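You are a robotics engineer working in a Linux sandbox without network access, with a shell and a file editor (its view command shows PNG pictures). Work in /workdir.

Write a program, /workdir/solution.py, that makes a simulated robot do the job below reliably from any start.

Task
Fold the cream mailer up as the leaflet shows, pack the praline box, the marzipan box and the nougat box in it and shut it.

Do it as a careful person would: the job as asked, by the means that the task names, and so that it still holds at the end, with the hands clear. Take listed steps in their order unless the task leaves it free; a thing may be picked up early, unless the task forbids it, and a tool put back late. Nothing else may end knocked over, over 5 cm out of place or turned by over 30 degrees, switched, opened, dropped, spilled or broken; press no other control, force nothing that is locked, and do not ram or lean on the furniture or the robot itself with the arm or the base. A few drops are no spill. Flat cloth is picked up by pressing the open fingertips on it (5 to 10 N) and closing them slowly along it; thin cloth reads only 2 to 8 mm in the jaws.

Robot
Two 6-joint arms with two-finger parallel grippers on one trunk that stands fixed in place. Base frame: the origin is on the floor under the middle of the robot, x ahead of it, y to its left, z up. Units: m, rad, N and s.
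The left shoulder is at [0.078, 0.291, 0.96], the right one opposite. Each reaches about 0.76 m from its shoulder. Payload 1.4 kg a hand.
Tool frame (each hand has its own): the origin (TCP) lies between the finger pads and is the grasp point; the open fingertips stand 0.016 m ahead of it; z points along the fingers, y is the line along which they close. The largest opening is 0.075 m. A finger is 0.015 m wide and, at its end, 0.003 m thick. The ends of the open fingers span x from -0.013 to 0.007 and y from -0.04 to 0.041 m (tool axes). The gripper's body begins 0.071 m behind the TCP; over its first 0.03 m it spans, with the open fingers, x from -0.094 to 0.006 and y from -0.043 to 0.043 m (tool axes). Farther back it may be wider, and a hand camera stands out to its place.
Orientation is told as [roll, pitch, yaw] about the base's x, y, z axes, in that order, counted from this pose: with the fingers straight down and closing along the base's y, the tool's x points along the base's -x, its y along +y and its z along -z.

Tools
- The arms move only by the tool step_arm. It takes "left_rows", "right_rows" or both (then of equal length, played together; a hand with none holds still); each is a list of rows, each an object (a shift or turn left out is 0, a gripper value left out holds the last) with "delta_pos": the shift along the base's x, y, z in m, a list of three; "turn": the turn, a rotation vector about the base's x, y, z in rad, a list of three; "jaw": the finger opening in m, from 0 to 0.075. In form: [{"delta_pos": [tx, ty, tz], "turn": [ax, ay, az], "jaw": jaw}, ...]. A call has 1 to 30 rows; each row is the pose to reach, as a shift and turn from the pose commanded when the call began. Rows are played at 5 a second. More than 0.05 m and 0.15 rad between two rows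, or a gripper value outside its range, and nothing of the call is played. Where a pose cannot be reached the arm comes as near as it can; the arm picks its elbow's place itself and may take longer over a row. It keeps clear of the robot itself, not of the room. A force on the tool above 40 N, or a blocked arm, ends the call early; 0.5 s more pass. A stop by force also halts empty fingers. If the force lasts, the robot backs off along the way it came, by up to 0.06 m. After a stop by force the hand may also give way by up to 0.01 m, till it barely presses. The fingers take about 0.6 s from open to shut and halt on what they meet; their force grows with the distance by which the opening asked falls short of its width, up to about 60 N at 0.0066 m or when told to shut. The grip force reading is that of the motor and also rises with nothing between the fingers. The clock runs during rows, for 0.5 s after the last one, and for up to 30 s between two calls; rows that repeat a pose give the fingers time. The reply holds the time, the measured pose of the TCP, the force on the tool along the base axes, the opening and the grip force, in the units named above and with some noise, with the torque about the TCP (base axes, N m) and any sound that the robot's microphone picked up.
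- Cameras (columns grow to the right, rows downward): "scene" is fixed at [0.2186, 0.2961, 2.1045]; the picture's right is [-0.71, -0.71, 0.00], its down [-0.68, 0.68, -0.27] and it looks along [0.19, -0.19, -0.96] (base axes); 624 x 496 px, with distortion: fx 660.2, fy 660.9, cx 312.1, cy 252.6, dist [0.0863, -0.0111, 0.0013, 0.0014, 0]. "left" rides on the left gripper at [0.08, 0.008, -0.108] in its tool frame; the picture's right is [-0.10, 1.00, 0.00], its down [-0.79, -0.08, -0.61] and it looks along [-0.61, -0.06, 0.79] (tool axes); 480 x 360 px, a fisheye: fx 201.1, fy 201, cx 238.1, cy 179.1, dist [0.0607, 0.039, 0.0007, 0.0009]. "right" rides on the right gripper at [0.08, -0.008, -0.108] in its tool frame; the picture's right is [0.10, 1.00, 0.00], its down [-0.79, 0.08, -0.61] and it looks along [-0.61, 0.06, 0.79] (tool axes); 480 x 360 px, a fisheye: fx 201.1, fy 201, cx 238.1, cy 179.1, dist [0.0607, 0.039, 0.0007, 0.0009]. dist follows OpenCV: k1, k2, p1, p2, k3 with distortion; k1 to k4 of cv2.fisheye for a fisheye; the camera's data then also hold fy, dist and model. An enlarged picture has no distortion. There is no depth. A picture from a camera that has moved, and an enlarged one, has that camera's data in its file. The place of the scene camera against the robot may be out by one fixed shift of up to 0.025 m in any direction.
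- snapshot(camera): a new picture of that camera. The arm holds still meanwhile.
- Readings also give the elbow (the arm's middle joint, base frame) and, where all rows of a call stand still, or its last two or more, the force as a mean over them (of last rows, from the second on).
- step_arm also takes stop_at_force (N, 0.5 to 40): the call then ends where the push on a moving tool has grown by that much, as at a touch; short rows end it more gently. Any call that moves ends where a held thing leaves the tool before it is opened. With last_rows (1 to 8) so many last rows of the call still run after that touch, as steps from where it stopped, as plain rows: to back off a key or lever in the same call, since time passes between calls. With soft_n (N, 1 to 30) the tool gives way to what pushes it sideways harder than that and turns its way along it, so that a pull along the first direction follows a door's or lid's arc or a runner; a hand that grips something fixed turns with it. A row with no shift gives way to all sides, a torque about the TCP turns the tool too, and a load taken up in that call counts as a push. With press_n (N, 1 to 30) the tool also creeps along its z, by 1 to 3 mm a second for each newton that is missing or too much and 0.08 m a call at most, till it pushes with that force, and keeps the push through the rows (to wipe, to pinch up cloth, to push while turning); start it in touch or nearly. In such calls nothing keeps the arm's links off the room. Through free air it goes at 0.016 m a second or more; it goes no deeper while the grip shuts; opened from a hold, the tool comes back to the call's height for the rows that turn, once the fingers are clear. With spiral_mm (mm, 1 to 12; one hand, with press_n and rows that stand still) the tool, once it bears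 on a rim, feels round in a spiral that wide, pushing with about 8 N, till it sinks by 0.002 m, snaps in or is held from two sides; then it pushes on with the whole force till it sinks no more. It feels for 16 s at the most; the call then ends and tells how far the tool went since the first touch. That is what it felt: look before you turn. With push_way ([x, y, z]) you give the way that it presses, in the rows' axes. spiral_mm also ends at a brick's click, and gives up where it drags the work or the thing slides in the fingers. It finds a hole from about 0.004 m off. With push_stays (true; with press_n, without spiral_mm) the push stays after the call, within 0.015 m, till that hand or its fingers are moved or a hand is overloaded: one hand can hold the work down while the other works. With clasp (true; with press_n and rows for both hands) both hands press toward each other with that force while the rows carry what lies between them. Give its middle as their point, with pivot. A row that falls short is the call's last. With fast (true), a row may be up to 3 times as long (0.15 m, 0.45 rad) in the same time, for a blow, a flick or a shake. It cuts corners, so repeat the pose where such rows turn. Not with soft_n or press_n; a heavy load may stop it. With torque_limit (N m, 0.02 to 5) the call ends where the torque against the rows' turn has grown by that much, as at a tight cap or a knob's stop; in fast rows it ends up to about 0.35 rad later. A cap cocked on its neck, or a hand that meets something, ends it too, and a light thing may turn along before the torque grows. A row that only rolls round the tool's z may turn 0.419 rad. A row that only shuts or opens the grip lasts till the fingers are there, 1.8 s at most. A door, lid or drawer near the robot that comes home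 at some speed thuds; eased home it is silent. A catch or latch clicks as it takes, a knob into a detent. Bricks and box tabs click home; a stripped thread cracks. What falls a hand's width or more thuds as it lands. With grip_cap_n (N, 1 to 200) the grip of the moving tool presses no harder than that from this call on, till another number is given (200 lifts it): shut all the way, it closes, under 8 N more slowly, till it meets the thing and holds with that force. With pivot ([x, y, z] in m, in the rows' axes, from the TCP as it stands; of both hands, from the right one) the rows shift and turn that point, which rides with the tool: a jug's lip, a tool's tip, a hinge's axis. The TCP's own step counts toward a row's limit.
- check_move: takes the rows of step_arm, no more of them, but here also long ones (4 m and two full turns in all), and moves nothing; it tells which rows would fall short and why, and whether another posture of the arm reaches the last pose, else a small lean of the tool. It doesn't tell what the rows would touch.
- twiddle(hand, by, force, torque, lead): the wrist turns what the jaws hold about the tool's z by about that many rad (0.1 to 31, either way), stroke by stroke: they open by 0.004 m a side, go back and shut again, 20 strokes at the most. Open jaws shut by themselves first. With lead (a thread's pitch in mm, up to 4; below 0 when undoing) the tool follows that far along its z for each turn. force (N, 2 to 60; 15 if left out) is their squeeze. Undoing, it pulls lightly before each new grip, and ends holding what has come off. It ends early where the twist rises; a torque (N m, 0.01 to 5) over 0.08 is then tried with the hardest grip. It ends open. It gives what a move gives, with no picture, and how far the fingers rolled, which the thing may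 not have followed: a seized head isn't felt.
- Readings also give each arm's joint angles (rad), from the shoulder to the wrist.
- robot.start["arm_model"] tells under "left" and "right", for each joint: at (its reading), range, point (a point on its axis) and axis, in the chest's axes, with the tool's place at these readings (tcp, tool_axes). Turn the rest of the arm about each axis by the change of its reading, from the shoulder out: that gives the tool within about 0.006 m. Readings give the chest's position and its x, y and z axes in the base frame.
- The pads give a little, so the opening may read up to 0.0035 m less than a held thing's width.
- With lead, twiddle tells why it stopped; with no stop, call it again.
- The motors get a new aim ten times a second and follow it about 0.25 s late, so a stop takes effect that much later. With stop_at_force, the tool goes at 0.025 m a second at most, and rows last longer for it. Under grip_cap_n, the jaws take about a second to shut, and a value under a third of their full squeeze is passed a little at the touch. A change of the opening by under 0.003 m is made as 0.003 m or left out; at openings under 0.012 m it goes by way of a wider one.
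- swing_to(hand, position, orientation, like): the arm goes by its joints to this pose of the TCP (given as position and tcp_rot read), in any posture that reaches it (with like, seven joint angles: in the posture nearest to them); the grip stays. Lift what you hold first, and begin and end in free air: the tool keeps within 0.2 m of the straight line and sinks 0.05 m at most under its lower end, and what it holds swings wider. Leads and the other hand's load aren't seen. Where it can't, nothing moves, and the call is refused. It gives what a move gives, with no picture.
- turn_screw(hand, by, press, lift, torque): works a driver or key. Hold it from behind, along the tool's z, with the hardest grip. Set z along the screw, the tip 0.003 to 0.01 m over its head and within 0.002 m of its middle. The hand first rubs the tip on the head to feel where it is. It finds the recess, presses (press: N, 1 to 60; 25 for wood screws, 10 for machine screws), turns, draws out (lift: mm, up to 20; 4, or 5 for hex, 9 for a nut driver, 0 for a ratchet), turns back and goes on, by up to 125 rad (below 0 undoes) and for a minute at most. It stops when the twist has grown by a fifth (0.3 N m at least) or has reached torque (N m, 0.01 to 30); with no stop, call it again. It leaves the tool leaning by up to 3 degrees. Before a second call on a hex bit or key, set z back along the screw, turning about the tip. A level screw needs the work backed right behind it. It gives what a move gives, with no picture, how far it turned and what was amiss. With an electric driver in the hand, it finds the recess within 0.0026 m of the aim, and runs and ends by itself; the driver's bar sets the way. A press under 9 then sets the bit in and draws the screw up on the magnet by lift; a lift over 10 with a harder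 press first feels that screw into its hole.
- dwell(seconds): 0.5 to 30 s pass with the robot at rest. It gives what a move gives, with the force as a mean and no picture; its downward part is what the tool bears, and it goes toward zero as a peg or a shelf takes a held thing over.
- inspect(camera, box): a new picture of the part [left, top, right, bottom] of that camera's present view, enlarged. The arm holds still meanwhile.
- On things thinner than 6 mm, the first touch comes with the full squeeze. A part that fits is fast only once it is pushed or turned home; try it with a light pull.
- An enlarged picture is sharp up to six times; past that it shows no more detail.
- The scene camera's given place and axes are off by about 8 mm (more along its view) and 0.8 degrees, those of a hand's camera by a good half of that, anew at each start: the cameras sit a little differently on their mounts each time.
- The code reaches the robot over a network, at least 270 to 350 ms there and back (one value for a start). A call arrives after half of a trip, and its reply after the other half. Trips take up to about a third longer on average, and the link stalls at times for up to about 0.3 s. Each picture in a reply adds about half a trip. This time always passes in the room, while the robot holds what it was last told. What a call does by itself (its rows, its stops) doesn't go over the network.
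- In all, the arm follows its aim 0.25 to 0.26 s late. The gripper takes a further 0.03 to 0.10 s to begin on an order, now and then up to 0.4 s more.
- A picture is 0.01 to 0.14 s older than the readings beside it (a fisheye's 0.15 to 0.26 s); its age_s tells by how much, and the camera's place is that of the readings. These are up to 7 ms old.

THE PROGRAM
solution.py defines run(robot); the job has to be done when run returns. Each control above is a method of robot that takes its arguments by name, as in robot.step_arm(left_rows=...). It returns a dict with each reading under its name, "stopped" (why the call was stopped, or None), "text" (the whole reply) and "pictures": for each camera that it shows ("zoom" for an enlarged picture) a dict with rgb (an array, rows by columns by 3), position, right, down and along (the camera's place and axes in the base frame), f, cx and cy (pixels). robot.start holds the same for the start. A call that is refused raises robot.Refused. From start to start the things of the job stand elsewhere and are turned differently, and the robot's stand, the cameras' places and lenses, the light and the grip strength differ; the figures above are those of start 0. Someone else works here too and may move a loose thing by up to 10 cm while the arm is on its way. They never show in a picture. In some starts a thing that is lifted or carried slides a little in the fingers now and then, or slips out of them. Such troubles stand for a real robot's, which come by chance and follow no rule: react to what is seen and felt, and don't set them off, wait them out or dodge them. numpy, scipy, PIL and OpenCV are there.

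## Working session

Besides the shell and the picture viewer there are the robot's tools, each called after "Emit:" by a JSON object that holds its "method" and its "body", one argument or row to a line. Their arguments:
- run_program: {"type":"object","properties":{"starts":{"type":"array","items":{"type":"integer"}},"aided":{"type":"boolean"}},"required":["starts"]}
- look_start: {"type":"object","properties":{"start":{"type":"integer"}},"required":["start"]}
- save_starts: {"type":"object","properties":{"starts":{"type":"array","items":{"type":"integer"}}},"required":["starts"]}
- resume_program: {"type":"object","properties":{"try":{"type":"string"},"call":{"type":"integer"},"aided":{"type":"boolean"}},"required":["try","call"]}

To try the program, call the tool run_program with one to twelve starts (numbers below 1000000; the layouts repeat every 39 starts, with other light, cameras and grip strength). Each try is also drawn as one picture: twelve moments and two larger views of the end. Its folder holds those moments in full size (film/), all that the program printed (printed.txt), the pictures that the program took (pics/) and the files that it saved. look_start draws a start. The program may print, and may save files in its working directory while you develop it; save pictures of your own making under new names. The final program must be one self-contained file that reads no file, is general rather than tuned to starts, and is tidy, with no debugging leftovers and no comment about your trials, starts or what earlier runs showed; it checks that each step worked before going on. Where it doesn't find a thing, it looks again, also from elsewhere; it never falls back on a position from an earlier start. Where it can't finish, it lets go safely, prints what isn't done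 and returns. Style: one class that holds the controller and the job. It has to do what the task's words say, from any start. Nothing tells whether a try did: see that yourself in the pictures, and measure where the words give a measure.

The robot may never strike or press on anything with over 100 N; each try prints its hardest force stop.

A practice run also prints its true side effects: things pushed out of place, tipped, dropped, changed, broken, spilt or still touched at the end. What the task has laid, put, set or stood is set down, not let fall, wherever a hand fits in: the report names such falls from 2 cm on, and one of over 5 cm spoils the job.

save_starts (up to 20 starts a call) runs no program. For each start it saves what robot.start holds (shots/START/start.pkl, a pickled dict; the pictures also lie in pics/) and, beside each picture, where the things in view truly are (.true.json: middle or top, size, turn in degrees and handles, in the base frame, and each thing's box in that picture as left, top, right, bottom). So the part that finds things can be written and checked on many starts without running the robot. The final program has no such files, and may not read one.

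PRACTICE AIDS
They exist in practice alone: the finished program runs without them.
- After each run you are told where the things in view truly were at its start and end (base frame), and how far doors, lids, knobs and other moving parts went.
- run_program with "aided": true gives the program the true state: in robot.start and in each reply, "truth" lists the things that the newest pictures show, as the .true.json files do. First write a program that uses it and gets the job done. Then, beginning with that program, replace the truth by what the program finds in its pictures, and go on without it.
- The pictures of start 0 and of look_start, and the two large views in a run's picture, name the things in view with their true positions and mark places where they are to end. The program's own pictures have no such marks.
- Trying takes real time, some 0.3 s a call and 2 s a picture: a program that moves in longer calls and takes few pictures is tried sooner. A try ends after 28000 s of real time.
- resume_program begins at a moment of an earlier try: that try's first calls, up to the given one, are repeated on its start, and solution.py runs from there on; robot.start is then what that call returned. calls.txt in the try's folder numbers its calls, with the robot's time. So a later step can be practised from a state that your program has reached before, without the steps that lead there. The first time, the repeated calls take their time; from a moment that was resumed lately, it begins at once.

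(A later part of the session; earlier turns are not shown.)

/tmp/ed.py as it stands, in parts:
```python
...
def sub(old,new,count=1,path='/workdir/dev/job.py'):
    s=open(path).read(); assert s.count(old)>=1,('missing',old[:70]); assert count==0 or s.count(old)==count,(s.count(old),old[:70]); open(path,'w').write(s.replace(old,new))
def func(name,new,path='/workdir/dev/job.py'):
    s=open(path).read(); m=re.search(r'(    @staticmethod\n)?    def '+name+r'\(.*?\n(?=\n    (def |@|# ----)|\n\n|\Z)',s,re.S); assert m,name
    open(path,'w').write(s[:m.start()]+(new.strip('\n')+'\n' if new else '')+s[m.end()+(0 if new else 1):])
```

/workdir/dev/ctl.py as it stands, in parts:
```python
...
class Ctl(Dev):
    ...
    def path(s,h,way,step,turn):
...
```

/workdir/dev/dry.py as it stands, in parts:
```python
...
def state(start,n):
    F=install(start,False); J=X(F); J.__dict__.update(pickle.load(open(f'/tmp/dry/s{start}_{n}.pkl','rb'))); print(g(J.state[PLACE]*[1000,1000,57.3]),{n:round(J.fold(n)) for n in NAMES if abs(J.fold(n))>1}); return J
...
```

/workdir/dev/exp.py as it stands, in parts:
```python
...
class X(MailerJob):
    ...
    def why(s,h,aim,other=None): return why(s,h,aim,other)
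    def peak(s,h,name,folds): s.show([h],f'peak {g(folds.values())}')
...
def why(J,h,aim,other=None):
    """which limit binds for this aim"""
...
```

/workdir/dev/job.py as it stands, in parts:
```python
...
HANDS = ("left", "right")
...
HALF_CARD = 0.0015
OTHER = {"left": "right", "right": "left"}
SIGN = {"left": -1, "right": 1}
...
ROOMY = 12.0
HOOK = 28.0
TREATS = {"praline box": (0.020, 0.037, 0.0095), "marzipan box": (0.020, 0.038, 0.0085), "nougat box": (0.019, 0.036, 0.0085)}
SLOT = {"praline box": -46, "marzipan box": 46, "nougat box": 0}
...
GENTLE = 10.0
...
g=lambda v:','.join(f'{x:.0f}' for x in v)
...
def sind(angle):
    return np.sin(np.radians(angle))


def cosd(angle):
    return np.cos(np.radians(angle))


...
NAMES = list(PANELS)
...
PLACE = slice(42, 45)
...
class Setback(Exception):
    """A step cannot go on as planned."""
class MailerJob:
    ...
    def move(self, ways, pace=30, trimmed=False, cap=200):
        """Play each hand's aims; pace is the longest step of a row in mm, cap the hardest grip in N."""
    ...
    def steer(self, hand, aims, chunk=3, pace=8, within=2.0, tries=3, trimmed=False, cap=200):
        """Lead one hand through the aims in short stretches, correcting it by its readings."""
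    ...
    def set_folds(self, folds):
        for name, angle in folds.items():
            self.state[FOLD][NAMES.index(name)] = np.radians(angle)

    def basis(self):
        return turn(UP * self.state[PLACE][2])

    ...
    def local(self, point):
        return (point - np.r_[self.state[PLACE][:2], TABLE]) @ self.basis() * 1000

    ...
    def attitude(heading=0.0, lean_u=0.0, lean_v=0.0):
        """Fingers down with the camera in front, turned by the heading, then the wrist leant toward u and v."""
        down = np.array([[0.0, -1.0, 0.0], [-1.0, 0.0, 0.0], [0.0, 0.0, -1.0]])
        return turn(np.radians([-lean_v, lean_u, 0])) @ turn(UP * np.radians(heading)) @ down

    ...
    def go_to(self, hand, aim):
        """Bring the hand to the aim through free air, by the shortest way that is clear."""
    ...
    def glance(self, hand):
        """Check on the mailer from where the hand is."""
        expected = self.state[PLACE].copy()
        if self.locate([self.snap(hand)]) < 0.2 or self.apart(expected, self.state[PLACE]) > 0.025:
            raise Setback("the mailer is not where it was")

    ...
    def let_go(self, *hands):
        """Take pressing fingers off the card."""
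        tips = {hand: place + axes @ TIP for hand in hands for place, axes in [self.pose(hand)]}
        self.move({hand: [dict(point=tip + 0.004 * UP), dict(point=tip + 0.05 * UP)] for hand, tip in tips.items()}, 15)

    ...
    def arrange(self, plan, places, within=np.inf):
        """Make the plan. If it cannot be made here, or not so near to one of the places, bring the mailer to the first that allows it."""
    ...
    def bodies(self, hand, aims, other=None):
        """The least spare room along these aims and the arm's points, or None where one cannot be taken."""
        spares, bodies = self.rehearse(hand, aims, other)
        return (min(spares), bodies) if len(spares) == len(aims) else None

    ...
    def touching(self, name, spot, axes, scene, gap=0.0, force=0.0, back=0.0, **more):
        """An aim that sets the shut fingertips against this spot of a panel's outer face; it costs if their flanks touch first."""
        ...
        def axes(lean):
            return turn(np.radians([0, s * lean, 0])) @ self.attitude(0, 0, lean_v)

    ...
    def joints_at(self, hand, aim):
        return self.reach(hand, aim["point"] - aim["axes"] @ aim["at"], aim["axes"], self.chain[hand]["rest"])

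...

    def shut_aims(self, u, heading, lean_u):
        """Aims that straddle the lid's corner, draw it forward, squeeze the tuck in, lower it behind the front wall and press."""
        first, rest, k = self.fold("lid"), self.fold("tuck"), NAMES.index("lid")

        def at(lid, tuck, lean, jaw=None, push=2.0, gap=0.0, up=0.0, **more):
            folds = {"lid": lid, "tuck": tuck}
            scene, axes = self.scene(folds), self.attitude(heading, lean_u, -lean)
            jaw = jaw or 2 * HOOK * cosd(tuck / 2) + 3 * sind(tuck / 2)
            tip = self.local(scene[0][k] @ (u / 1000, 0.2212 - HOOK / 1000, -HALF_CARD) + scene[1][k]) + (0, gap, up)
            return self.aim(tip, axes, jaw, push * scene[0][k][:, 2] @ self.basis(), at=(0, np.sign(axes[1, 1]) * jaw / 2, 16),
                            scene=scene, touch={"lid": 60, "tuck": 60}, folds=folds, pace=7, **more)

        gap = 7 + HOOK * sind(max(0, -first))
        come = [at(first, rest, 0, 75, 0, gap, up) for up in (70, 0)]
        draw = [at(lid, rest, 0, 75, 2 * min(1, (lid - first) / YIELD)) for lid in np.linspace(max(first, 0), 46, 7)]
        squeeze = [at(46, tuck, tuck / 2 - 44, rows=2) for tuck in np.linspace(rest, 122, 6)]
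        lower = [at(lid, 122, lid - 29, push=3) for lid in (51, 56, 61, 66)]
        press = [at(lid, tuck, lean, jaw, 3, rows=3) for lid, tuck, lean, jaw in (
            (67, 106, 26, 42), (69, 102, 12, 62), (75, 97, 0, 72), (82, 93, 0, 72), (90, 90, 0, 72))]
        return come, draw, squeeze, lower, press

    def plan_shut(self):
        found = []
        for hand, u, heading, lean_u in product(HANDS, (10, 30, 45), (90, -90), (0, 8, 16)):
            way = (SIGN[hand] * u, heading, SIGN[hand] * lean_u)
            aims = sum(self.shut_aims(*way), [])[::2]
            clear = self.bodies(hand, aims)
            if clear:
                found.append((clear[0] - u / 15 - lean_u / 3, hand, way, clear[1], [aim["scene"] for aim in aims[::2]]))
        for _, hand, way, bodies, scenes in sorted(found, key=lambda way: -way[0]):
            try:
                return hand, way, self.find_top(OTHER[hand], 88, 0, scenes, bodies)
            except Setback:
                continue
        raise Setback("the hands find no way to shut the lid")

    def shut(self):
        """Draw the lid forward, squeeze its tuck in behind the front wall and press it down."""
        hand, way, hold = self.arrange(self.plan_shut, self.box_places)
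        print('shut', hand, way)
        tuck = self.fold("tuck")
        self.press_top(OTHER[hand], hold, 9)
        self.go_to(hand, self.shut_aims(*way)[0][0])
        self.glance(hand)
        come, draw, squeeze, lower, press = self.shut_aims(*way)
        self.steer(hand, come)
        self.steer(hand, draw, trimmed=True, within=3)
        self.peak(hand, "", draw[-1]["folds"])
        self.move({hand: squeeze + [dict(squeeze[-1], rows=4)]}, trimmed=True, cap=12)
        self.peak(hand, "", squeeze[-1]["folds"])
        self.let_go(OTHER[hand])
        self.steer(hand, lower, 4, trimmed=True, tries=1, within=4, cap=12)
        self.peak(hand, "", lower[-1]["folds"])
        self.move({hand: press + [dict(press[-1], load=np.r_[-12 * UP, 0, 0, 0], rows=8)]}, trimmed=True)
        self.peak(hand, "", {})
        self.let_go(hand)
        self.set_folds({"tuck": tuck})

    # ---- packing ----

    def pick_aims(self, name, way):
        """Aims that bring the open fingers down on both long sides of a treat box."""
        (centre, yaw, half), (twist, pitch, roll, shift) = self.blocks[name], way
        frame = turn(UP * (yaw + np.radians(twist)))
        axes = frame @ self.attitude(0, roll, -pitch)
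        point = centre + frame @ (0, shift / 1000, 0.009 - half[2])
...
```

```bash
cd /workdir; cat dev/ang.py dev/f.sh dev/o.sh; cat dev/exp.py; grep -n "def peak\|def note" -A8 dev/job.py | head -30
```

```text
import sys; sys.path.insert(0,'/workdir/dev')
from replay import *
d,L=load(sys.argv[1]); a,b=int(sys.argv[2]),int(sys.argv[3]); t=0; old=None
pick=sys.argv[4].split(',') if len(sys.argv)>4 else None
for e in L:
    t=e['reply'].get('clock',t)
    if a<=e['call']<=b and e['name'][:4] in('step','dwel'):
        T=e['reply'].get('truth',[]); s=' '.join(f"{short(x['name'])}={x['now']:.0f}" for x in T if abs(x.get('now',0))>1 and (not pick or short(x['name']) in pick))
        r=e['reply']; w=f"w={r['left_width']*1000:.0f},{r['right_width']*1000:.0f} g={r['left_grip_force']:.0f},{r['right_grip_force']:.0f}"
        if s!=old: print(e['call'],f'{t:.0f}',s,w,'CLICK' if 'click' in r['text'] else '')
        old=s
#!/bin/bash
/workdir/dev/o.sh "$1" "$2" ${4:-165} | sed "/${3:-^LEFT}/q" | sed 's/ LLW=[-0-9]*?*//; s/ RLW[=0-9+?-]*$//; s/ LLW[0-9+?-]*//; s/ r=[0-9] F=/ F=/; s/ [A-Z]*=[-0-9]*?//g; s/ L[=0-9+?-]*\( \|$\)/ /' | grep -v "^swing back\|^side"
#!/bin/bash
# o.sh RUN [from-pattern]: condensed out.txt
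for d in /workdir/runs/$1*; do echo "--- $(basename $d)"; sed -n "/${2:-^==}/,\$p" $d/out.txt | sed "s/\['stops so far[^]]*\]//; s/(the readings are from after the stop)//; s/; the commanded pose is now the measured one//; s/  */ /g" | grep -v "peak [0-9]* [0-9]*s r=1[0-9][0-9],1[78]" | cut -c1-${3:-200}; done
import sys, pickle, time, glob
sys.path.insert(0,'/workdir/dev')
from job import *
import job
np.set_printoptions(precision=1,suppress=True,linewidth=170)
def short(n): return ''.join(w[0] for w in n.replace('cream mailer','').split()).upper() if n!='cream mailer' else 'M'
def jobname(n): return n.replace('cream mailer ','').replace('wall top','top').replace(' wall','').replace('lid wing','wing').replace(' flap','')
g=lambda v:','.join(f'{x:.0f}' for x in v)
class Proxy:
    def __init__(s,robot,J): s._r=robot; s._J=J; s.start=robot.start; s.Refused=robot.Refused
    def __getattr__(s,name):
        def call(**kw):
            J=s._J; J.calls+=1; r=getattr(s._r,name)(**kw); J.take(r)
            with open('log.pkl','ab') as f: pickle.dump(dict(call=J.calls,name=name,reply={k:v for k,v in r.items() if k!='pictures'},state=J.state.copy(),cov=J.cov.astype(np.float32) if name=='snapshot' else None,lens=J.lens,sent=dict(J.sent),last=dict(J.last),T=dict(J.T),reading={k:v for k,v in J.reading.items() if k not in('pictures','text','truth','arm_model')},tag=J.tag,all={k:v for k,v in J.__dict__.items() if k not in('robot','reading')}|dict(reading={k:v for k,v in J.reading.items() if k!='pictures'})),f)
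            return r
        return call
class X(MailerJob):
    dry=False
    def draw(s,*a): pass
    def __init__(s,robot,resume=None):
        s.calls=0; s.T={}; s.tag=''
        if isinstance(resume,tuple):
            d=glob.glob(f'/workdir/runs/{resume[0]}*')[0]; e=[e for e in readlog(d+'/log.pkl') if e['call']==resume[1]][0]
            s.fill(robot); s.__dict__.update(e['all']); s.robot=Proxy(robot,s)
            if e['name'] not in('snapshot','inspect'): s.reading=e['reply']
            if isinstance(s.blocks,list): s.blocks={'platform':PLATFORM,'leaflet':s.blocks[-1]}; true_blocks(s,s.T)
        elif resume:
            s.fill(robot); s.__dict__.update(pickle.load(open(resume,'rb'))); s.robot=Proxy(robot,s)
        else:
            super().__init__(Proxy(robot,s)); s.take(robot.start)
    def fill(s,robot):
        MailerJob.__init__(s,type('R',(),dict(start=pickle.load(open('/workdir/shots/12/start.pkl','rb')))))
    def true_place(s):
        m=s.T['cream mailer']; return np.r_[m['centre'][:2],np.radians(m['yaw'])]
    quiet=False
    def note(s,doing):
        s.tag=doing; print(f"== #{s.calls} {s.reading['clock']:.0f}s {doing}")
        if doing.startswith(s.until): raise SystemExit
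    until=()
    def locate(s,views,thorough=False):
        t=time.process_time(); fit=super().locate(views,thorough); s.cpu=time.process_time()-t
        if s.T and not s.dry:
            m=s.T['cream mailer']; d=s.state[PLACE]-s.true_place(); d[2]=wrapped(d[2])
            o=[f"{short(n)}{t_['now']:.0f}{s.fold(jobname(n))-t_['now']:+.0f}"+('' if n in s.fresh else '?') for n,t_ in s.T.items() if 'now' in t_ and jobname(n) not in s.latched and max(abs(t_['now']),abs(s.fold(jobname(n))))>4]
            print(f"#{s.calls} {''.join(v['hand'][0] for v in views)} fit{fit*100:.0f} {g(s.true_place()*[1000,1000,57.3])} e{g(d*[1000,1000,57.3])}"+(f" tilt{m['tilt']}" if m['tilt'] else ''),*o)
        elif not s.dry: print(f"#{s.calls} fit{fit*100:.0f} {g(s.state[PLACE]*[1000,1000,57.3])}",*[f'{short(n)}{s.fold(n):.0f}' for n in NAMES if n not in s.latched and abs(s.fold(n))>4])
        return fit
    def why(s,h,aim,other=None): return why(s,h,aim,other)
    def peak(s,h,name,folds): s.show([h],f'peak {g(folds.values())}')
    def take(s,r):
        s.fresh={t['name'] for t in r.get('truth',[])}
        s.T.update({t['name']:t for t in r.get('truth',[])})
    def mark(s,name):
        s.tag=name; d={k:v for k,v in s.__dict__.items() if k!='robot'}; d['reading']={k:v for k,v in s.reading.items() if k!='pictures'}
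        pickle.dump(d,open(f'{name}.pkl','wb')); print(f'[{name} call {s.calls}]')
    def truth(s):
        m=s.T.get('cream mailer')
        return ((f"{m['centre'][0]*1000:.0f},{m['centre'][1]*1000:.0f},{m['yaw']:.0f}"+(f" tilt{m['tilt']}" if m['tilt'] else '')) if m else '')+' '+' '.join(f"{short(n)}={t['now']:.0f}{'' if n in s.fresh else '?'}" for n,t in s.T.items() if 'now' in t and abs(t['now'])>1.4)
    def show(s,hands=HANDS,tag=''):
        L=s.reading; o=f"{tag} {L['clock']:.0f}s"
        for h in hands:
            p,R=s.pose(h); at=s.last[h]['at']; pd,Rd=s.true_pose(h,s.last[h]['q'])
            o+=f" {h[0]}={g(s.local(p+R@at))} e={g((p+R@at-pd-Rd@at)@s.basis()*1000)} r={np.degrees(np.linalg.norm(turn_of(R@Rd.T))):.0f} F={','.join(f'{x:.1f}' for x in s.force(h)@s.basis())} w={L[h+'_width']*1000:.0f}"
        ex=[l for l in L['text'].split('\n') if l and not l.startswith(('left_','right_','left joints','right joints','clock','chest'))]
        print(f'#{s.calls}',o,L['stopped'] or '',ex or '','|',s.truth())
    def go(s,left=None,right=None,tag='',quiet=False,free=False,**kw):
        ways={h:(w if isinstance(w,list) else [w]) for h,w in(('left',left),('right',right)) if w is not None}
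        ok=s.travel(ways,**kw) if free else s.move(ways,**kw)
        if not quiet or not ok: s.show(ways,tag)
        return ok
    def st(s,h,aims,tag='',**kw):
        ok=s.steer(h,aims,**kw); s.show([h],tag+f' trim{g(s.trim[h]*1000)}'); return ok
    def use_truth(s):
        for n,t in s.T.items():
            if 'now' in t and n in s.fresh and jobname(n) in NAMES: s.state[FOLD.start+NAMES.index(jobname(n))]=np.radians(t['now']); s.rests[jobname(n)]=s.rests[jobname(n)] if any(CARRIES[NAMES.index(jobname(n)),NAMES.index(v[0])] for v in s.held.values()) else t['now']
    def zoom(s,p,half):
        if not hasattr(s,'cam'): s.cam={k:v for k,v in s.snap('scene').items() if k not in('rgb','smooth')}
        c=s.cam; P=s.world(np.array(p,float)); u=project(c,P); r=half/1000/np.linalg.norm(P-c['place'])*c['f']
        s.robot.inspect(camera='scene',box=[int(max(0,u[0]-r)),int(max(0,u[1]-r*.8)),int(min(623,u[0]+r)),int(min(495,u[1]+r*.8))])
def base(p,yaw=0,pitch=0,roll=0,**kw):
    return dict(point=np.array(p,float),axes=Rotation.from_euler('zyx',[yaw,pitch,roll],degrees=True).as_matrix()@DOWNWARD,**kw)
def readlog(f):
    out=[]
    with open(f,'rb') as h:
        while True:
            try: out.append(pickle.load(h))
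            except EOFError: return out

def desc(J,name,p):
    if not p: return 'NONE'
    h,gr,hold,path=p; o=h[0]
    for f in (path[0],path[-1]):
        a=J.on_panel(name,gr,J.scene(f)); z=-a['axes'][:,2]@J.basis(); o+=f" [{g(f.values())}] up={g(z*100)}"
    return o+f" hold {g(J.local(hold['point'])[:2])} lean {np.degrees(np.arccos(-hold['axes'][2,2])):.0f}"

def why(J,h,aim,other=None):
    """which limit binds for this aim"""
    place=aim['point']-aim['axes']@aim['at']; q,ok=J.joints_for(h,place,aim['axes'],J.chain[h]['rest']); P=J.body(h,q,aim['jaw']); rots,shifts=aim['scene']; touch=aim.get('touch',{})
    reach=np.r_[(TIP[2]-HAND[:,2])*1000,np.full(len(P)-len(HAND),1e3)]; loc=(P-shifts[:,None])@rots
    gaps=np.hypot(look_up(GAPS,loc,np.arange(len(NAMES))[:,None])/2,loc[...,2]*1000)-5; D={}
    part=lambda i:'arm' if i>=len(HAND) else g(HAND[i]*1000)
    for k,n in enumerate(NAMES):
        x=np.where(reach<touch.get(n,0),99,gaps[k]); D[n+'@'+part(x.argmin())]=x.min()
    x=np.where(reach>=touch.get('table',0),(P[:,2]-TABLE)*1000-4,99); D['table@'+part(x.argmin())]=x.min()
    for i,(c,yaw,half) in J.blocks.items():
        x=np.where(reach<touch.get(i,0),99,(np.abs((P-c)@turn(UP*yaw))-half).max(1)*1000-8); D[f'{i}@'+part(x.argmin())]=x.min()
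    lim=J.chain[h]['limits']; x=70*(np.minimum(q-lim[:,0],lim[:,1]-q)-(0.1,0.1,0.2,0.08,0.15,0.08)); D[f'joint{x.argmin()}']=x.min() if ok else -99
    if other is not None: D['other']=other.query(P)[0].min()*1000-22
    return ' '.join(f'{k}={v:.0f}' for k,v in sorted(D.items(),key=lambda x:x[1])[:3])

def true_blocks(J,T):
    for n in TREATS:
        t=T[n]; J.blocks[n]=(np.array(t['centre']),np.radians(t['yaw']),np.array(TREATS[n]))
    t=T['marzipan box']; J.blocks['board']=(np.r_[t['centre'][:2],.725],np.radians(t['yaw']),np.array([.12,.07,.005]))
```

```bash
cd /workdir; grep -n "shut" runs/064_start28/out.txt | head; ls runs/064_start28 runs/064_start28/film | head -40
```

```text
121:== #412 1230s shutting the lid
122:shut left (-10, -90, -16)
130:== #433 1290s shutting the lid
131:shut left (-45, -90, 0)
139:== #455 1354s shutting the lid
140:shut left (-45, -90, 0)
148:== #478 1416s shutting the lid
149:shut left (-45, -90, 0)
157:LEFT shutting the lid 1480.7
runs/064_start28:
calls.txt
film
film.png
log.pkl
out.txt
pics
printed.txt
solution.py

runs/064_start28/film:
00_0s.png
01_34s.png
02_75s.png
03_129s.png
04_197s.png
05_277s.png
06_510s.png
07_715s.png
08_888s.png
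09_1054s.png
10_1301s.png
11_1482s.png
```

```bash
cd /workdir; sed -n '119,139p' runs/064_start28/out.txt | cut -c1-200; python3 dev/ang.py 064_start28 412 456; python3 dev/log.py 064_start28 419 429 l q | cut -c1-170
```

```text
#403 peak 165 1204s r=36,60,119 e=3,1,-1 r=1 F=-1.6,2.3,-1.0 w=0   | 401,109,-84 RBE=90 ROW=90 BW=91 RWT=82 RIW=97 RFE=90 RLW=172 FW=90? L=-25 LBE=90? LFE=90? LOW=90? LWT=81 LIW=98? TF=95 LLW=93
#412 lr fit72 400,109,-84 e10,3,-0 RLW91-0 L-22+4 TF92-2 LLW93-0
== #412 1230s shutting the lid
shut left (-10, -90, -16)
#415 peak  1241s r=90,-2,67 e=2,-2,-0 r=1 F=-0.3,0.4,-8.2 w=0   | 400,109,-84 RBE=90 ROW=90 BW=91 RWT=82 RIW=97 RFE=90 RLW=91 FW=90 L=-22 LBE=90? LFE=90? LOW=90? LWT=81? LIW=98? TF=92 LLW=93?
#418 l fit65 400,109,-84 e7,-0,-1 RLW91-0 L-22+4 TF92-5 LLW93-1
#423 peak 46,87 1262s l=-11,5,121 e=-1,2,1 r=1 F=0.8,-3.0,-1.1 w=75   | 400,109,-84 RBE=90 ROW=90 BW=91? RWT=82 RIW=97 RFE=90 RLW=91 FW=90 L=42 LBE=90? LFE=90? LOW=90? LWT=81 LIW=98? TF=91 LLW=93
#424 peak 46,122 1266s l=-5,-7,114 e=4,-10,-5 r=3 F=-0.2,-1.0,-1.4 w=33   | 398,110,-83 RBE=90 ROW=90 BW=91? RWT=82 RIW=97 RFE=90 RLW=91 FW=90 L=51 LBE=90? LFE=90? LOW=90? LWT=81 LIW=98? TF=119 LLW=93
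#427 peak 66,122 1273s l=-11,-23,86 e=-1,-10,-12 r=3 F=-1.0,0.9,-1.3 w=33   | 398,112,-83 RBE=90? ROW=90 BW=91? RWT=82 RIW=97 RFE=90? RLW=91 FW=90 L=75 LBE=90? LFE=90 LOW=90? LWT=81 LIW=98 TF=113 LLW=
#428 peak  1279s l=-14,-7,73 e=-4,14,5 r=3 F=-0.4,-0.2,-7.1 w=72   | 401,113,-83 RBE=90? ROW=90 BW=91? RWT=82 RIW=97 RFE=90? RLW=91 FW=91 L=85 LBE=90? LFE=90 LOW=90? LWT=81 LIW=98 TF=64 LLW=92
#433 rl fit68 400,113,-83 e9,2,-0 RLW91+4 L49+4 TF73+2 LLW92+2
== #433 1290s shutting the lid
shut left (-45, -90, 0)
#439 peak  1309s r=107,-9,39 e=19,-9,-28 r=6 F=0.4,0.1,1.1 w=0   | 400,113,-83 RBE=90 ROW=90 BW=91 RWT=82 RIW=97 RFE=90 RLW=91 FW=91 L=49 LBE=90? LFE=90? LOW=90? LWT=81? LIW=98? TF=73 LLW=92?
#441 l fit79 400,113,-83 e3,1,-1 RLW91+4 L49+3 TF73+1 LLW92-2
#445 peak 46,74 1324s l=-45,4,119 e=0,1,-0 r=0 F=0.8,-0.6,2.3 w=75   | 400,113,-83 RBE=90 ROW=90 BW=91? RWT=82 RIW=97 RFE=90 RLW=91 FW=91? L=49 LBE=90? LFE=90 LOW=90? LWT=81 LIW=98? TF=73 LLW=92
#446 peak 46,122 1329s l=-44,-13,118 e=1,-16,-2 r=3 F=-0.3,1.3,-2.3 w=30   | 400,114,-83 RBE=90 ROW=90 BW=91? RWT=82 RIW=97 RFE=90 RLW=91 FW=91? L=54 LBE=90? LFE=90 LOW=90? LWT=81 LIW=98? TF=89 LLW=92
#449 peak 66,122 1336s l=-48,-20,92 e=-3,-7,-7 r=1 F=-0.5,3.7,-3.1 w=30   | 405,115,-85 RBE=90? ROW=90 BW=91? RWT=82 RIW=97 RFE=90 RLW=91 FW=91 L=73 LBE=90? LFE=90 LOW=90? LWT=81 LIW=98? TF=90 LLW=92
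#450 peak  1342s l=-41,-5,71 e=4,16,3 r=3 F=-0.1,1.2,-9.9 w=72   | 407,115,-85 RBE=90? ROW=90 BW=91? RWT=82 RIW=97 RFE=90 RLW=91 FW=91 L=85 LBE=90? LFE=90 LOW=90? LWT=81 LIW=98? TF=62 LLW=92
#455 rl fit75 406,116,-85 e9,1,-0 RLW91+5 L51+3 TF73-2 LLW92+2
== #455 1354s shutting the lid
413 1236 RLW=91 RWT=82 RIW=97 ROW=90 RBE=90 RFE=90 L=-22 TF=92 BW=91 FW=90 LLW=93 w=75,0 g=0,39 
414 1238 RWT=82 RIW=97 ROW=90 RLW=91 RBE=90 RFE=90 L=-22 BW=91 FW=90 TF=92 w=75,0 g=0,40 
415 1241 RWT=82 ROW=90 RIW=97 RBE=90 RFE=90 RLW=91 BW=91 FW=90 L=-22 TF=92 w=75,0 g=0,39 
416 1248 RWT=82 ROW=90 RIW=97 TF=92 RBE=90 RFE=90 RLW=91 L=-22 LLW=93 BW=91 FW=90 w=75,0 g=0,39 
417 1250 RWT=82 TF=92 ROW=90 RIW=97 RBE=90 RFE=90 RLW=91 L=-22 LLW=93 BW=91 FW=90 w=75,0 g=0,39 
419 1254 RWT=82 TF=92 L=-22 ROW=90 RIW=97 RBE=90 RFE=90 RLW=91 LLW=93 BW=91 FW=90 w=75,0 g=0,39 
420 1257 TF=92 RWT=82 RLW=91 ROW=90 RIW=97 L=14 RBE=90 RFE=90 LLW=93 LWT=81 BW=91 w=75,0 g=0,39 
421 1259 TF=92 RWT=82 RLW=91 ROW=90 RIW=97 L=30 RBE=90 RFE=90 LLW=93 LWT=81 FW=90 w=75,0 g=0,38 
422 1260 RLW=91 RWT=82 TF=91 ROW=90 RIW=97 RBE=90 RFE=90 L=41 LLW=93 LWT=81 FW=90 w=75,0 g=0,39 
423 1262 RLW=91 RWT=82 TF=91 ROW=90 RIW=97 RBE=90 RFE=90 L=42 LLW=93 LWT=81 FW=90 w=75,0 g=0,40 
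424 1266 RLW=91 RWT=82 TF=119 L=51 ROW=90 RIW=97 RBE=90 RFE=90 LLW=93 FW=90 LWT=81 w=33,0 g=2,39 
425 1269 TF=119 L=51 RLW=91 RWT=82 LLW=93 RIW=97 ROW=90 FW=90 LWT=81 RFE=90 RBE=90 w=33,0 g=2,39 
426 1272 TF=114 L=75 FW=90 RWT=82 RLW=91 LLW=92 LWT=81 RIW=97 ROW=90 LFE=90 LIW=98 w=33,0 g=2,39 
427 1273 TF=113 L=75 FW=90 RWT=82 RLW=91 LLW=92 LWT=81 RIW=97 ROW=90 LFE=90 LIW=98 w=33,0 g=1,39 
428 1279 TF=64 L=85 FW=91 RWT=82 RLW=91 LLW=92 LWT=81 LFE=90 RIW=97 ROW=90 LIW=98 w=72,0 g=0,39 
429 1282 TF=73 RLW=91 L=49 RWT=82 LLW=92 RIW=97 ROW=90 FW=91 RFE=90 RBE=90 LWT=81 w=72,0 g=0,39 
430 1286 TF=73 L=49 LLW=92 FW=91 LWT=81 RLW=91 RWT=82 LFE=90 LIW=98 LOW=90 BW=91 w=72,75 g=0,0 
431 1290 LLW=92 LWT=81 RLW=91 TF=73 RWT=82 L=49 LOW=90 LFE=90 LIW=98 RFE=90 LBE=90 w=75,75 g=0,0 
434 1299 RLW=91 RWT=82 RIW=97 ROW=90 RBE=90 RFE=90 L=49 TF=73 BW=91 FW=91 LLW=92 w=75,0 g=0,35 
435 1301 RLW=91 RWT=82 ROW=90 RIW=97 RBE=90 RFE=90 L=49 TF=73 BW=91 FW=91 LLW=92 w=75,0 g=0,36 
439 1309 RWT=82 ROW=90 RIW=97 RFE=90 RLW=91 RBE=90 L=49 FW=91 BW=91 TF=73 w=75,0 g=0,35 
440 1315 RWT=82 ROW=90 RIW=97 RFE=90 RLW=91 RBE=90 TF=73 L=49 LLW=92 FW=91 BW=91 w=75,0 g=0,35 
442 1320 ROW=90 RWT=82 RIW=97 RFE=90 RLW=91 TF=73 RBE=90 LLW=92 L=49 LWT=81 LFE=90 w=75,0 g=0,35 
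444 1323 ROW=90 RWT=82 RIW=97 RFE=90 RLW=91 RBE=90 TF=73 LLW=92 L=49 LWT=81 LFE=90 w=75,0 g=0,35 
446 1329 ROW=90 RWT=82 RIW=97 RFE=90 RLW=91 RBE=90 TF=89 LLW=92 L=54 LWT=81 LFE=90 w=30,0 g=0,35 
447 1332 RLW=91 RWT=82 TF=89 LLW=92 ROW=90 L=54 RIW=97 RFE=90 RBE=90 LWT=81 LFE=90 w=30,0 g=0,35 
448 1334 RWT=82 TF=89 RLW=91 LLW=92 ROW=90 RIW=97 L=73 LWT=81 RFE=90 FW=91 LFE=90 w=30,0 g=1,36 
449 1336 RWT=82 TF=90 RLW=91 LLW=92 ROW=90 RIW=97 L=73 LWT=81 RFE=90 FW=91 LFE=90 w=30,0 g=0,36 
450 1342 RWT=82 TF=62 FW=91 RLW=91 L=85 ROW=90 RIW=97 LWT=81 LFE=90 LLW=92 RFE=90 w=72,0 g=0,35 
451 1345 RLW=91 TF=73 RWT=82 ROW=90 RIW=97 RFE=90 L=53 LLW=92 RBE=90 LWT=81 FW=91 w=72,0 g=0,35 
452 1349 TF=73 L=53 LLW=92 LWT=81 FW=91 LFE=90 LIW=98 LOW=90 RLW=91 LBE=90 BW=91 w=72,75 g=0,0 
453 1354 LLW=92 RLW=91 LWT=81 RWT=82 TF=73 LFE=90 L=51 RFE=90 LOW=90 LIW=98 ROW=90 w=75,75 g=0,0 
456 1361 RLW=91 RWT=82 RIW=97 ROW=90 RBE=90 RFE=90 L=51 TF=73 BW=91 FW=91 LLW=92 w=75,0 g=0,38 
419  l=-10,98,134 e=0,0,-2 F=0,1,-3 ft=-1,-1,-1 w=75 q=39,70,132,104,130,-106 d=2,8,18,-17,6,2  400,109,-84 RBE=90 ROW=90 BW=91 RWT=82 RIW=97 RFE=90 RLW=91 FW=90 L=-22 LB
420  l=-11,36,137 e=-1,-2,-1 F=-0,-2,2 ft=-1,-4,-1 w=75 q=46,48,165,91,130,-100 d=10,-17,22,14,-7,17  400,109,-84 RBE=90 ROW=90 BW=91 RWT=82 RIW=97 RFE=90 RLW=91 FW=90 L=
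421  l=-11,17,130 e=-1,6,3 F=0,-3,0 ft=-1,-5,-1 w=75 q=50,40,180,80,133,-96 d=13,-9,25,21,-21,18  400,109,-84 RBE=90 ROW=90 BW=91 RWT=82 RIW=97 RFE=90 RLW=91 FW=90 L=30 L
422  l=-11,6,122 e=-1,3,2 F=1,-3,-0 ft=-1,-4,-1 w=75 q=51,39,186,76,133,-94 d=12,-1,20,31,-33,14  400,109,-84 RBE=90 ROW=90 BW=91 RWT=82 RIW=97 RFE=90 RLW=91 FW=90 L=41 L
423  l=-11,5,121 e=-1,2,1 F=1,-3,-1 ft=-0,-2,-1 w=75 q=51,39,186,77,133,-94 d=13,6,13,40,-43,14  400,109,-84 RBE=90 ROW=90 BW=91 RWT=82 RIW=97 RFE=90 RLW=91 FW=90 L=42 LB
424  l=-5,-7,114 e=4,-10,-5 F=-0,-2,0 ft=-0,-2,-1 w=33 q=58,30,208,44,147,-89 d=7,-3,17,18,-3,12  398,110,-83 RBE=90 ROW=90 BW=91 RWT=82 RIW=97 RFE=90 RLW=91 FW=90 L=51 L
425  l=-5,-8,114 e=4,-11,-5 F=-0,-2,-0 ft=-0,-3,-2 w=33 q=58,30,208,44,147,-89 d=6,-3,17,16,-5,11  398,110,-83 RBE=90 ROW=90 BW=91 RWT=82 RIW=97 RFE=90 RLW=91 FW=90 L=51 
426  l=-6,-25,85 e=4,-12,-14 F=-0,1,-5 ft=-1,-1,-3 w=33 q=75,28,245,-16,177,-82 d=0,20,23,15,-13,11  396,110,-83 RBE=90 ROW=90 BW=91 RWT=82 RIW=97 RFE=90 RLW=91 FW=90 L=7
427  l=-11,-23,86 e=-1,-10,-12 F=-1,0,-1 ft=-3,1,0 w=33 q=74,27,247,-19,179,-82 d=-7,3,11,8,14,4  398,112,-83 RBE=90 ROW=90 BW=91 RWT=82 RIW=97 RFE=90 RLW=91 FW=90 L=75 L
428  l=-14,-7,73 e=-4,14,5 F=0,0,-11 ft=-0,-0,-10 w=72 q=54,43,203,52,136,-92 d=2,49,32,30,-9,13  401,113,-83 RBE=90 ROW=90 BW=91 RWT=82 RIW=97 RFE=90 RLW=91 FW=91 L=85 L
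429  l=-12,-40,121 e=1,3,-0 F=-0,-1,4 ft=1,0,1 w=72 q=52,37,188,77,132,-95 d=-4,-20,-5,7,-13,-1  400,113,-83 RBE=90 ROW=90 BW=91 RWT=82 RIW=97 RFE=90 RLW=91 FW=91 L=49 LB
```

```bash
cd /workdir; cp dev/job.py dev/job_ctx16.py
cat > /tmp/e1.py <<'E'
import sys; sys.path.insert(0,'/workdir/dev')
from ed import *
func('shut_aims','''    def corner_aims(self, u, heading, lean_u):
        """Aims that fold the tuck well in with one fingertip, take the lid's corner between both, lower it into the box and leave it."""
        first, rest, (k, j) = self.fold("lid"), self.fold("tuck"), map(NAMES.index, ("tuck", "lid"))

        def at(lid, tuck, gap=0.0, back=0.0, down=0.0, forward=0.0, **more):
            folds, lean = {"lid": lid, "tuck": tuck}, np.clip(lid + tuck / 2 - 90, 0, 34)
            (rots, shifts), axes, slope = self.scene(folds), self.attitude(heading, lean_u, -lean), 180 - lid - tuck + lean
            jaw = 3 + gap + HOOK * (sind(slope) + max(0, cosd(slope)) * np.tan(np.radians(max(0, lid - lean))))
            tip = self.local(rots[k] @ (u / 1000, 0.2212 + HOOK / 1000, -HALF_CARD) + shifts[k]) - back * axes[:, 2]
            return self.aim(tip, axes, jaw, rots[j] @ (0, -down, forward) @ self.basis(), at=(0, -np.sign(axes[1, 1]) * jaw / 2, 16), ease=True,
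                            scene=(rots, shifts), touch={"lid": 50, "tuck": 50}, folds=folds, pace=7, **more)

        start, gap = min(first, 44), np.interp(first, (0, 30), (12, 2))
        curl = lambda lid: np.interp(lid, (-25, 5), (TUCKED + 16, TUCKED))
        come = [at(first, rest, gap, back) for back in (55, 8)]
        fold = [at(first + (start - first) * part, rest + (curl(start) - rest) * part, gap, down=2.5 * min(1, 2 * part)) for part in np.linspace(0, 1, 7)]
        take = [at(start, curl(start), down=2.5, rows=4)]
        draw = [at(lid, curl(lid), down=np.interp(lid, (20, 50), (2.5, 1)), forward=min(1, (lid - start) / 12)) for lid in np.linspace(start, CAUGHT, 2 + int((CAUGHT - start) / 6))[1:]]
        leave = [at(CAUGHT, TUCKED - 14, 4, 4, rows=4), at(CAUGHT, TUCKED - 14, 4, 60)]
        return come, fold, take, draw, leave
''')
func('plan_shut','''    def lid_aims(self, spot, axes):
        """Aims that come down on the lid while the other hand has its corner, and press it shut."""
        def at(lid, gap=0.0, force=0.0, **more):
            aim = self.touching("lid", spot, axes, self.scene(folds := {"lid": lid, "tuck": 180 - lid}), gap, force, folds=folds, pace=6, **more)
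            return dict(aim, touch=dict.fromkeys(["lid", "left wing", "right wing"], 24))

        return [at(CAUGHT, 14, back=0.04), at(CAUGHT, 14), at(CAUGHT + 4, 0, 1)], [at(lid, 0, 2) for lid in (76, 83, 90)] + [at(90, 0, 10, rows=8)]

    def plan_shut(self):
        """The hand that takes the lid's corner and how, and where and how the other one presses on the lid."""
        found = []
        for hand, u, heading, lean_u in product(HANDS, (10, 28), (90, -90), (0, 10, 20)):
            way = (SIGN[hand] * u, heading, SIGN[hand] * lean_u)
            come, fold, _, draw, leave = self.corner_aims(*way)
            if clear := self.bodies(hand, come + fold[::3] + draw[:-1:3] + draw[-1:] + leave):
                cramp = max(0, self.joints_at(hand, draw[-1])[2] - 2.1)
                found.append((clear[0] - u / 12 - lean_u / 4 - 15 * cramp, hand, way, cKDTree(np.concatenate(clear[1][-3:]))))
        for _, hand, way, other in sorted(found, key=lambda way: -way[0]):
            s, best = -SIGN[hand], (-np.inf, None)
            for u, heading, lean_u, lean_v in product((50, 62), range(-120, 121, 30), (10, 20, 30, 40), (0, -12, 12)):
                cost, press = (u - 50) / 8 + np.hypot(lean_u, lean_v) / 5, ((s * u, 178), self.attitude(heading, s * lean_u, lean_v))
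                if ROOMY - cost > best[0] and (clear := self.bodies(OTHER[hand], sum(self.lid_aims(*press), [])[::2], other)):
                    best = max(best, (clear[0] - cost, press), key=lambda way: way[0])
            if best[1]:
                return hand, way, best[1]
        raise Setback("the hands find no way to shut the lid")
''')
func('shut','''    def shut(self):
        """Lower the lid by its corner with the tuck folded in, and press it down with the other hand."""
        hand, way, press = self.arrange(self.plan_shut, self.box_places)
        print('shut', hand, way, press[0], g(-100 * press[1][:, 2]), g(100 * press[1][:, 0]))
        other, tuck = OTHER[hand], self.fold("tuck")
        self.go_to(hand, self.corner_aims(*way)[0][0])
        self.glance(hand)
        come, fold, take, draw, leave = self.corner_aims(*way)
        self.steer(hand, come)
        self.steer(hand, fold, trimmed=True, within=3, tries=2, cap=GENTLE)
        self.peak(hand, "", fold[-1]["folds"])
        self.steer(hand, take, trimmed=True, tries=0, cap=GENTLE)
        self.peak(hand, "", take[-1]["folds"])
        for first in range(0, len(draw), 4):
            self.steer(hand, draw[first:first + 4], 2, trimmed=True, within=4, tries=1, cap=GENTLE)
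            self.peak(hand, "", draw[first:first + 4][-1]["folds"])
            self.glance(other)
        land, push = self.lid_aims(*press)
        self.go_to(other, land[0])
        self.steer(other, land[:2])
        self.steer(other, land[2:], trimmed=True, within=3, tries=2)
        self.peak(other, "", {})
        self.move({hand: leave}, trimmed=True)
        self.peak(hand, "", {})
        self.move({other: push}, trimmed=True)
        self.peak(other, "", {})
        self.let_go(other)
        self.set_folds({"tuck": tuck})
''')
sub("HOOK = 28.0\n","HOOK = 30.0\nTUCKED = 130.0\nCAUGHT = 66.0\n")
E
cat dev/ed.py; python3 /tmp/e1.py; cat dev/at.py; cat > /tmp/t1.py <<'E'
import sys; sys.path.insert(0,'/workdir/dev')
from at import *
import time
for run,call in (('064_start28',412),('064_start0',607),('064_start28',433)):
    J=at(run,call); t=time.process_time()
    print(run,J.state[PLACE]*[1000,1000,57.3],J.fold('lid'),J.fold('tuck'))
    try:
        h,way,press=J.plan_shut(); print(h,way,press[0],g(-100*press[1][:,2]),g(100*press[1][:,0]),time.process_time()-t)
        for part in J.corner_aims(*way):
            for a in part[:1]+part[-1:]: print('  ',g(a['folds'].values()),g(J.local(a['point'])),round(a['jaw']*1000),g(J.joints_at(h,a)*100),J.why(h,a))
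    except Setback as e: print(e)
E
python3 /tmp/t1.py
```

```text
import re
def sub(old,new,count=1,path='/workdir/dev/job.py'):
    s=open(path).read(); assert s.count(old)>=1,('missing',old[:70]); assert count==0 or s.count(old)==count,(s.count(old),old[:70]); open(path,'w').write(s.replace(old,new))
def func(name,new,path='/workdir/dev/job.py'):
    s=open(path).read(); m=re.search(r'(    @staticmethod\n)?    def '+name+r'\(.*?\n(?=\n    (def |@|# ----)|\n\n|\Z)',s,re.S); assert m,name
    open(path,'w').write(s[:m.start()]+(new.strip('\n')+'\n' if new else '')+s[m.end()+(0 if new else 1):])
import sys; sys.path.insert(0,'/workdir/dev')
from exp import *
def at(run,call):
    e=[e for e in readlog(glob.glob(f'/workdir/runs/{run}*')[0]+'/log.pkl') if e['call']==call][0]
    J=X.__new__(X); J.fill(None); J.__dict__.update(e['all'])
    if e['name']=='step_arm': J.reading=e['reply']
    return J
064_start28 [410.5 108.8 -84.7] -16.067519505531063 90.56839717362824
left (-10, -90, -20) (50, 178) 64,19,75 70,-55,-46 0.8639884440000001
   -16,91 -29,58,226 44 30,72,93,140,123,-115 joint3=4 front@arm=37 left front ear@arm=40
   -16,91 -13,58,182 44 34,73,109,122,123,-112 joint3=16 front@arm=37 left front ear@arm=40
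   -16,91 -10,58,174 44 34,73,111,119,123,-111 joint3=18 front@arm=37 left front ear@arm=40
   -16,141 -10,60,148 40 34,74,119,110,123,-111 joint3=25 lid@6,0,-42=33 tuck@6,0,-42=34
   -16,141 -10,60,148 28 35,72,124,108,123,-111 joint3=26 lid@6,0,-42=30 tuck@6,0,-42=32
   -16,141 -10,60,148 28 35,72,124,108,123,-111 joint3=26 lid@6,0,-42=30 tuck@6,0,-42=32
   -10,138 -10,51,150 27 36,68,130,105,123,-110 joint3=28 lid@6,0,-42=29 tuck@6,0,-42=30
   66,130 -10,-32,80 30 66,25,246,-21,169,-87 front@6,-4,5=18 lid@6,0,-42=22 tuck@6,0,-42=23
   66,116 -11,-42,82 39 67,21,248,-19,169,-86 front@6,-2,16=14 joint2=26 lid@6,0,-42=31
   66,116 -29,-73,125 39 70,-6,254,3,171,-83 joint2=22 front@-22,19,-42=37 left front ear@6,46,-72=43
064_start0 [354.4 128.2 -86.3] -25.67140905649683 85.64416453439445
left (-10, -90, -10) (62, 178) 50,20,85 5,-98,20 0.890122844
   -26,86 -20,77,229 41 40,59,109,135,145,-103 joint3=8 front@arm=37 left front ear@arm=40
   -26,86 -11,77,182 41 42,60,127,116,145,-102 joint3=21 front@arm=37 left front ear@arm=40
   -26,86 -10,77,174 41 42,61,129,113,145,-101 joint3=23 front@arm=37 tuck@6,-19,-42=38
   -26,146 -10,75,144 41 42,61,140,102,145,-101 joint3=31 front@arm=37 lid@6,0,-42=38
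   -26,146 -10,75,144 29 43,59,143,100,145,-100 joint3=32 lid@6,0,-42=36 front@arm=37
   -26,146 -10,75,144 29 43,59,143,100,145,-100 joint3=32 lid@6,0,-42=36 front@arm=37
   -20,143 -10,66,147 28 44,56,147,99,146,-99 joint3=32 lid@6,0,-42=35 tuck@6,0,-42=36
   66,130 -10,-33,80 30 84,11,256,-10,194,-69 front@6,-3,11=19 joint2=20 lid@6,0,-42=24
   66,116 -11,-42,82 39 85,8,257,-7,195,-67 front@6,-2,16=13 joint2=20 lid@6,0,-42=34
   66,116 -20,-73,128 39 93,-17,256,21,199,-60 joint2=20 front@-13,19,-42=37 platform@6,-46,-72=38
064_start28 [406.8 108.8 -84.6] 90.0 89.98578430646356
the hands find no way to shut the lid
```

```bash
cd /workdir; cat > /tmp/e1.py <<'E'
import sys; sys.path.insert(0,'/workdir/dev')
from ed import *
sub("np.clip(lid + tuck / 2 - 90, 0, 34)","np.clip(lid + tuck / 2 - 90, 0, 31)")
sub("leave = [at(CAUGHT, TUCKED - 14, 4, 4, rows=4), at(CAUGHT, TUCKED - 14, 4, 60)]","leave = [at(CAUGHT, 104, 8, back, rows=4) for back in (6, 60)]")
sub("""        return [at(CAUGHT, 14, back=0.04), at(CAUGHT, 14), at(CAUGHT + 4, 0, 1)], [at(lid, 0, 2) for lid in (76, 83, 90)] + [at(90, 0, 10, rows=8)]""",
"""        land = [at(CAUGHT, 14, back=0.04), at(CAUGHT, 14), at(CAUGHT + 4, 0, 1)]
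        return land, [at(lid, 0, 3, rows=3) for lid in (74, 80, 85, 90)], [at(90, 0, 10, rows=8)]""")
func('plan_shut','''    def plan_shut(self):
        """The hand that takes the lid's corner and how, and where and how the other one presses on the lid."""
        found, best = [], (-np.inf, None)
        for hand, u, heading, lean_u in product(HANDS, (12, 27, 42), (90, -90), (0, 10, 20)):
            way = (SIGN[hand] * u, heading, SIGN[hand] * lean_u)
            come, fold, _, draw, leave = self.corner_aims(*way)
            if clear := self.bodies(hand, come + fold[::3] + draw[:-1:3] + draw[-1:] + leave):
                cramp = max(0, self.joints_at(hand, draw[-1])[2] - 2.1)
                found.append((clear[0] / 2 - u / 10 - lean_u / 4 - 15 * cramp, hand, way, cKDTree(np.concatenate(clear[1][-3:]))))
        for worth, hand, way, other in sorted(found, key=lambda way: -way[0])[:6]:
            s = -SIGN[hand]
            for lean_u, lean_v, u, heading in product((10, 20, 30, 40), (0, -12, 12), (50, 62), range(-120, 121, 30)):
                cost, press = (u - 50) / 8 + np.hypot(lean_u, lean_v) / 5 - worth, ((s * u, 178), self.attitude(heading, s * lean_u, lean_v))
                if ROOMY - cost > best[0] and (clear := self.bodies(OTHER[hand], sum(self.lid_aims(*press), [])[::2], other)):
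                    best = max(best, (clear[0] - cost, (hand, way, press)), key=lambda way: way[0])
        if best[1] is None:
            raise Setback("the hands find no way to shut the lid")
        return best[1]
''')
sub("""        land, push = self.lid_aims(*press)""","""        land, push, home = self.lid_aims(*press)""")
sub("""        self.move({hand: leave}, trimmed=True)
        self.peak(hand, "", {})
        self.move({other: push}, trimmed=True)
""","""        self.move({hand: leave, other: push}, trimmed=True)
        self.peak(hand, "", {})
        self.move({other: home}, trimmed=True)
""")
E
python3 /tmp/e1.py; sed -i 's/433/434/; s/^        for part in/        for part in [] and/' /tmp/t1.py; python3 /tmp/t1.py; sed -n '/def dry/,$p' dev/dryall.py | head -5; cat dev/batch.sh; sed -n 1,60p dev/dryall.py
```

```text
064_start28 [410.5 108.8 -84.7] -16.067519505531063 90.56839717362824
left (-12, -90, -20) (50, 178) 64,19,75 44,-88,-15 1.795371878
064_start0 [354.4 128.2 -86.3] -25.67140905649683 85.64416453439445
left (-27, -90, -10) (62, 178) 34,20,92 4,-98,20 2.153207107
064_start28 [409.3 115.  -83.5] 52.895573299094146 74.9447465740553
right (27, 90, 20) (-50, 178) -34,20,92 -4,-98,20 2.3408888899999996
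#!/bin/bash
export OMP_NUM_THREADS=1 OPENBLAS_NUM_THREADS=1; mkdir -p /tmp/out
for s in "$@"; do nice python3 /workdir/dev/dryall.py $s > /tmp/out/$s.txt 2>&1; done
import sys; sys.path.insert(0,'/workdir/dev')
from dry import *
import cProfile, pstats
"""dryall.py START [step-number] [check] [prof]"""
start=int(sys.argv[1]); F=install(start,'check' in sys.argv); os.makedirs('/tmp/dry',exist_ok=True); os.chdir('/tmp/dry')
job.MOST_TRIES=1
if 'v' in sys.argv: verbose()
J=X(F); t0=time.process_time(); n=0
def note(s,d):
    global n; n+=1
    pickle.dump({k:v for k,v in s.__dict__.items() if k!='robot'},open(f'/tmp/dry/s{start}_{n}.pkl','wb'))
    print(f"== {n} {d} sim {F.clock:.0f} cpu {time.process_time()-t0:.0f} at {g(s.state[PLACE]*[1000,1000,57.3])}",flush=True)
X.note=note
if len(sys.argv)>2 and sys.argv[2].isdigit(): J.__dict__.update(pickle.load(open(f'/tmp/dry/s{start}_{sys.argv[2]}.pkl','rb'))); n=int(sys.argv[2])-1
else: J.survey()
pr=cProfile.Profile()
if 'prof' in sys.argv: pr.enable()
print('LEFT:',J.work(),f'sim {F.clock:.0f} cpu {time.process_time()-t0:.0f}')
if 'prof' in sys.argv: pr.disable(); pstats.Stats(pr).strip_dirs().sort_stats('cumtime').print_stats(32)
```

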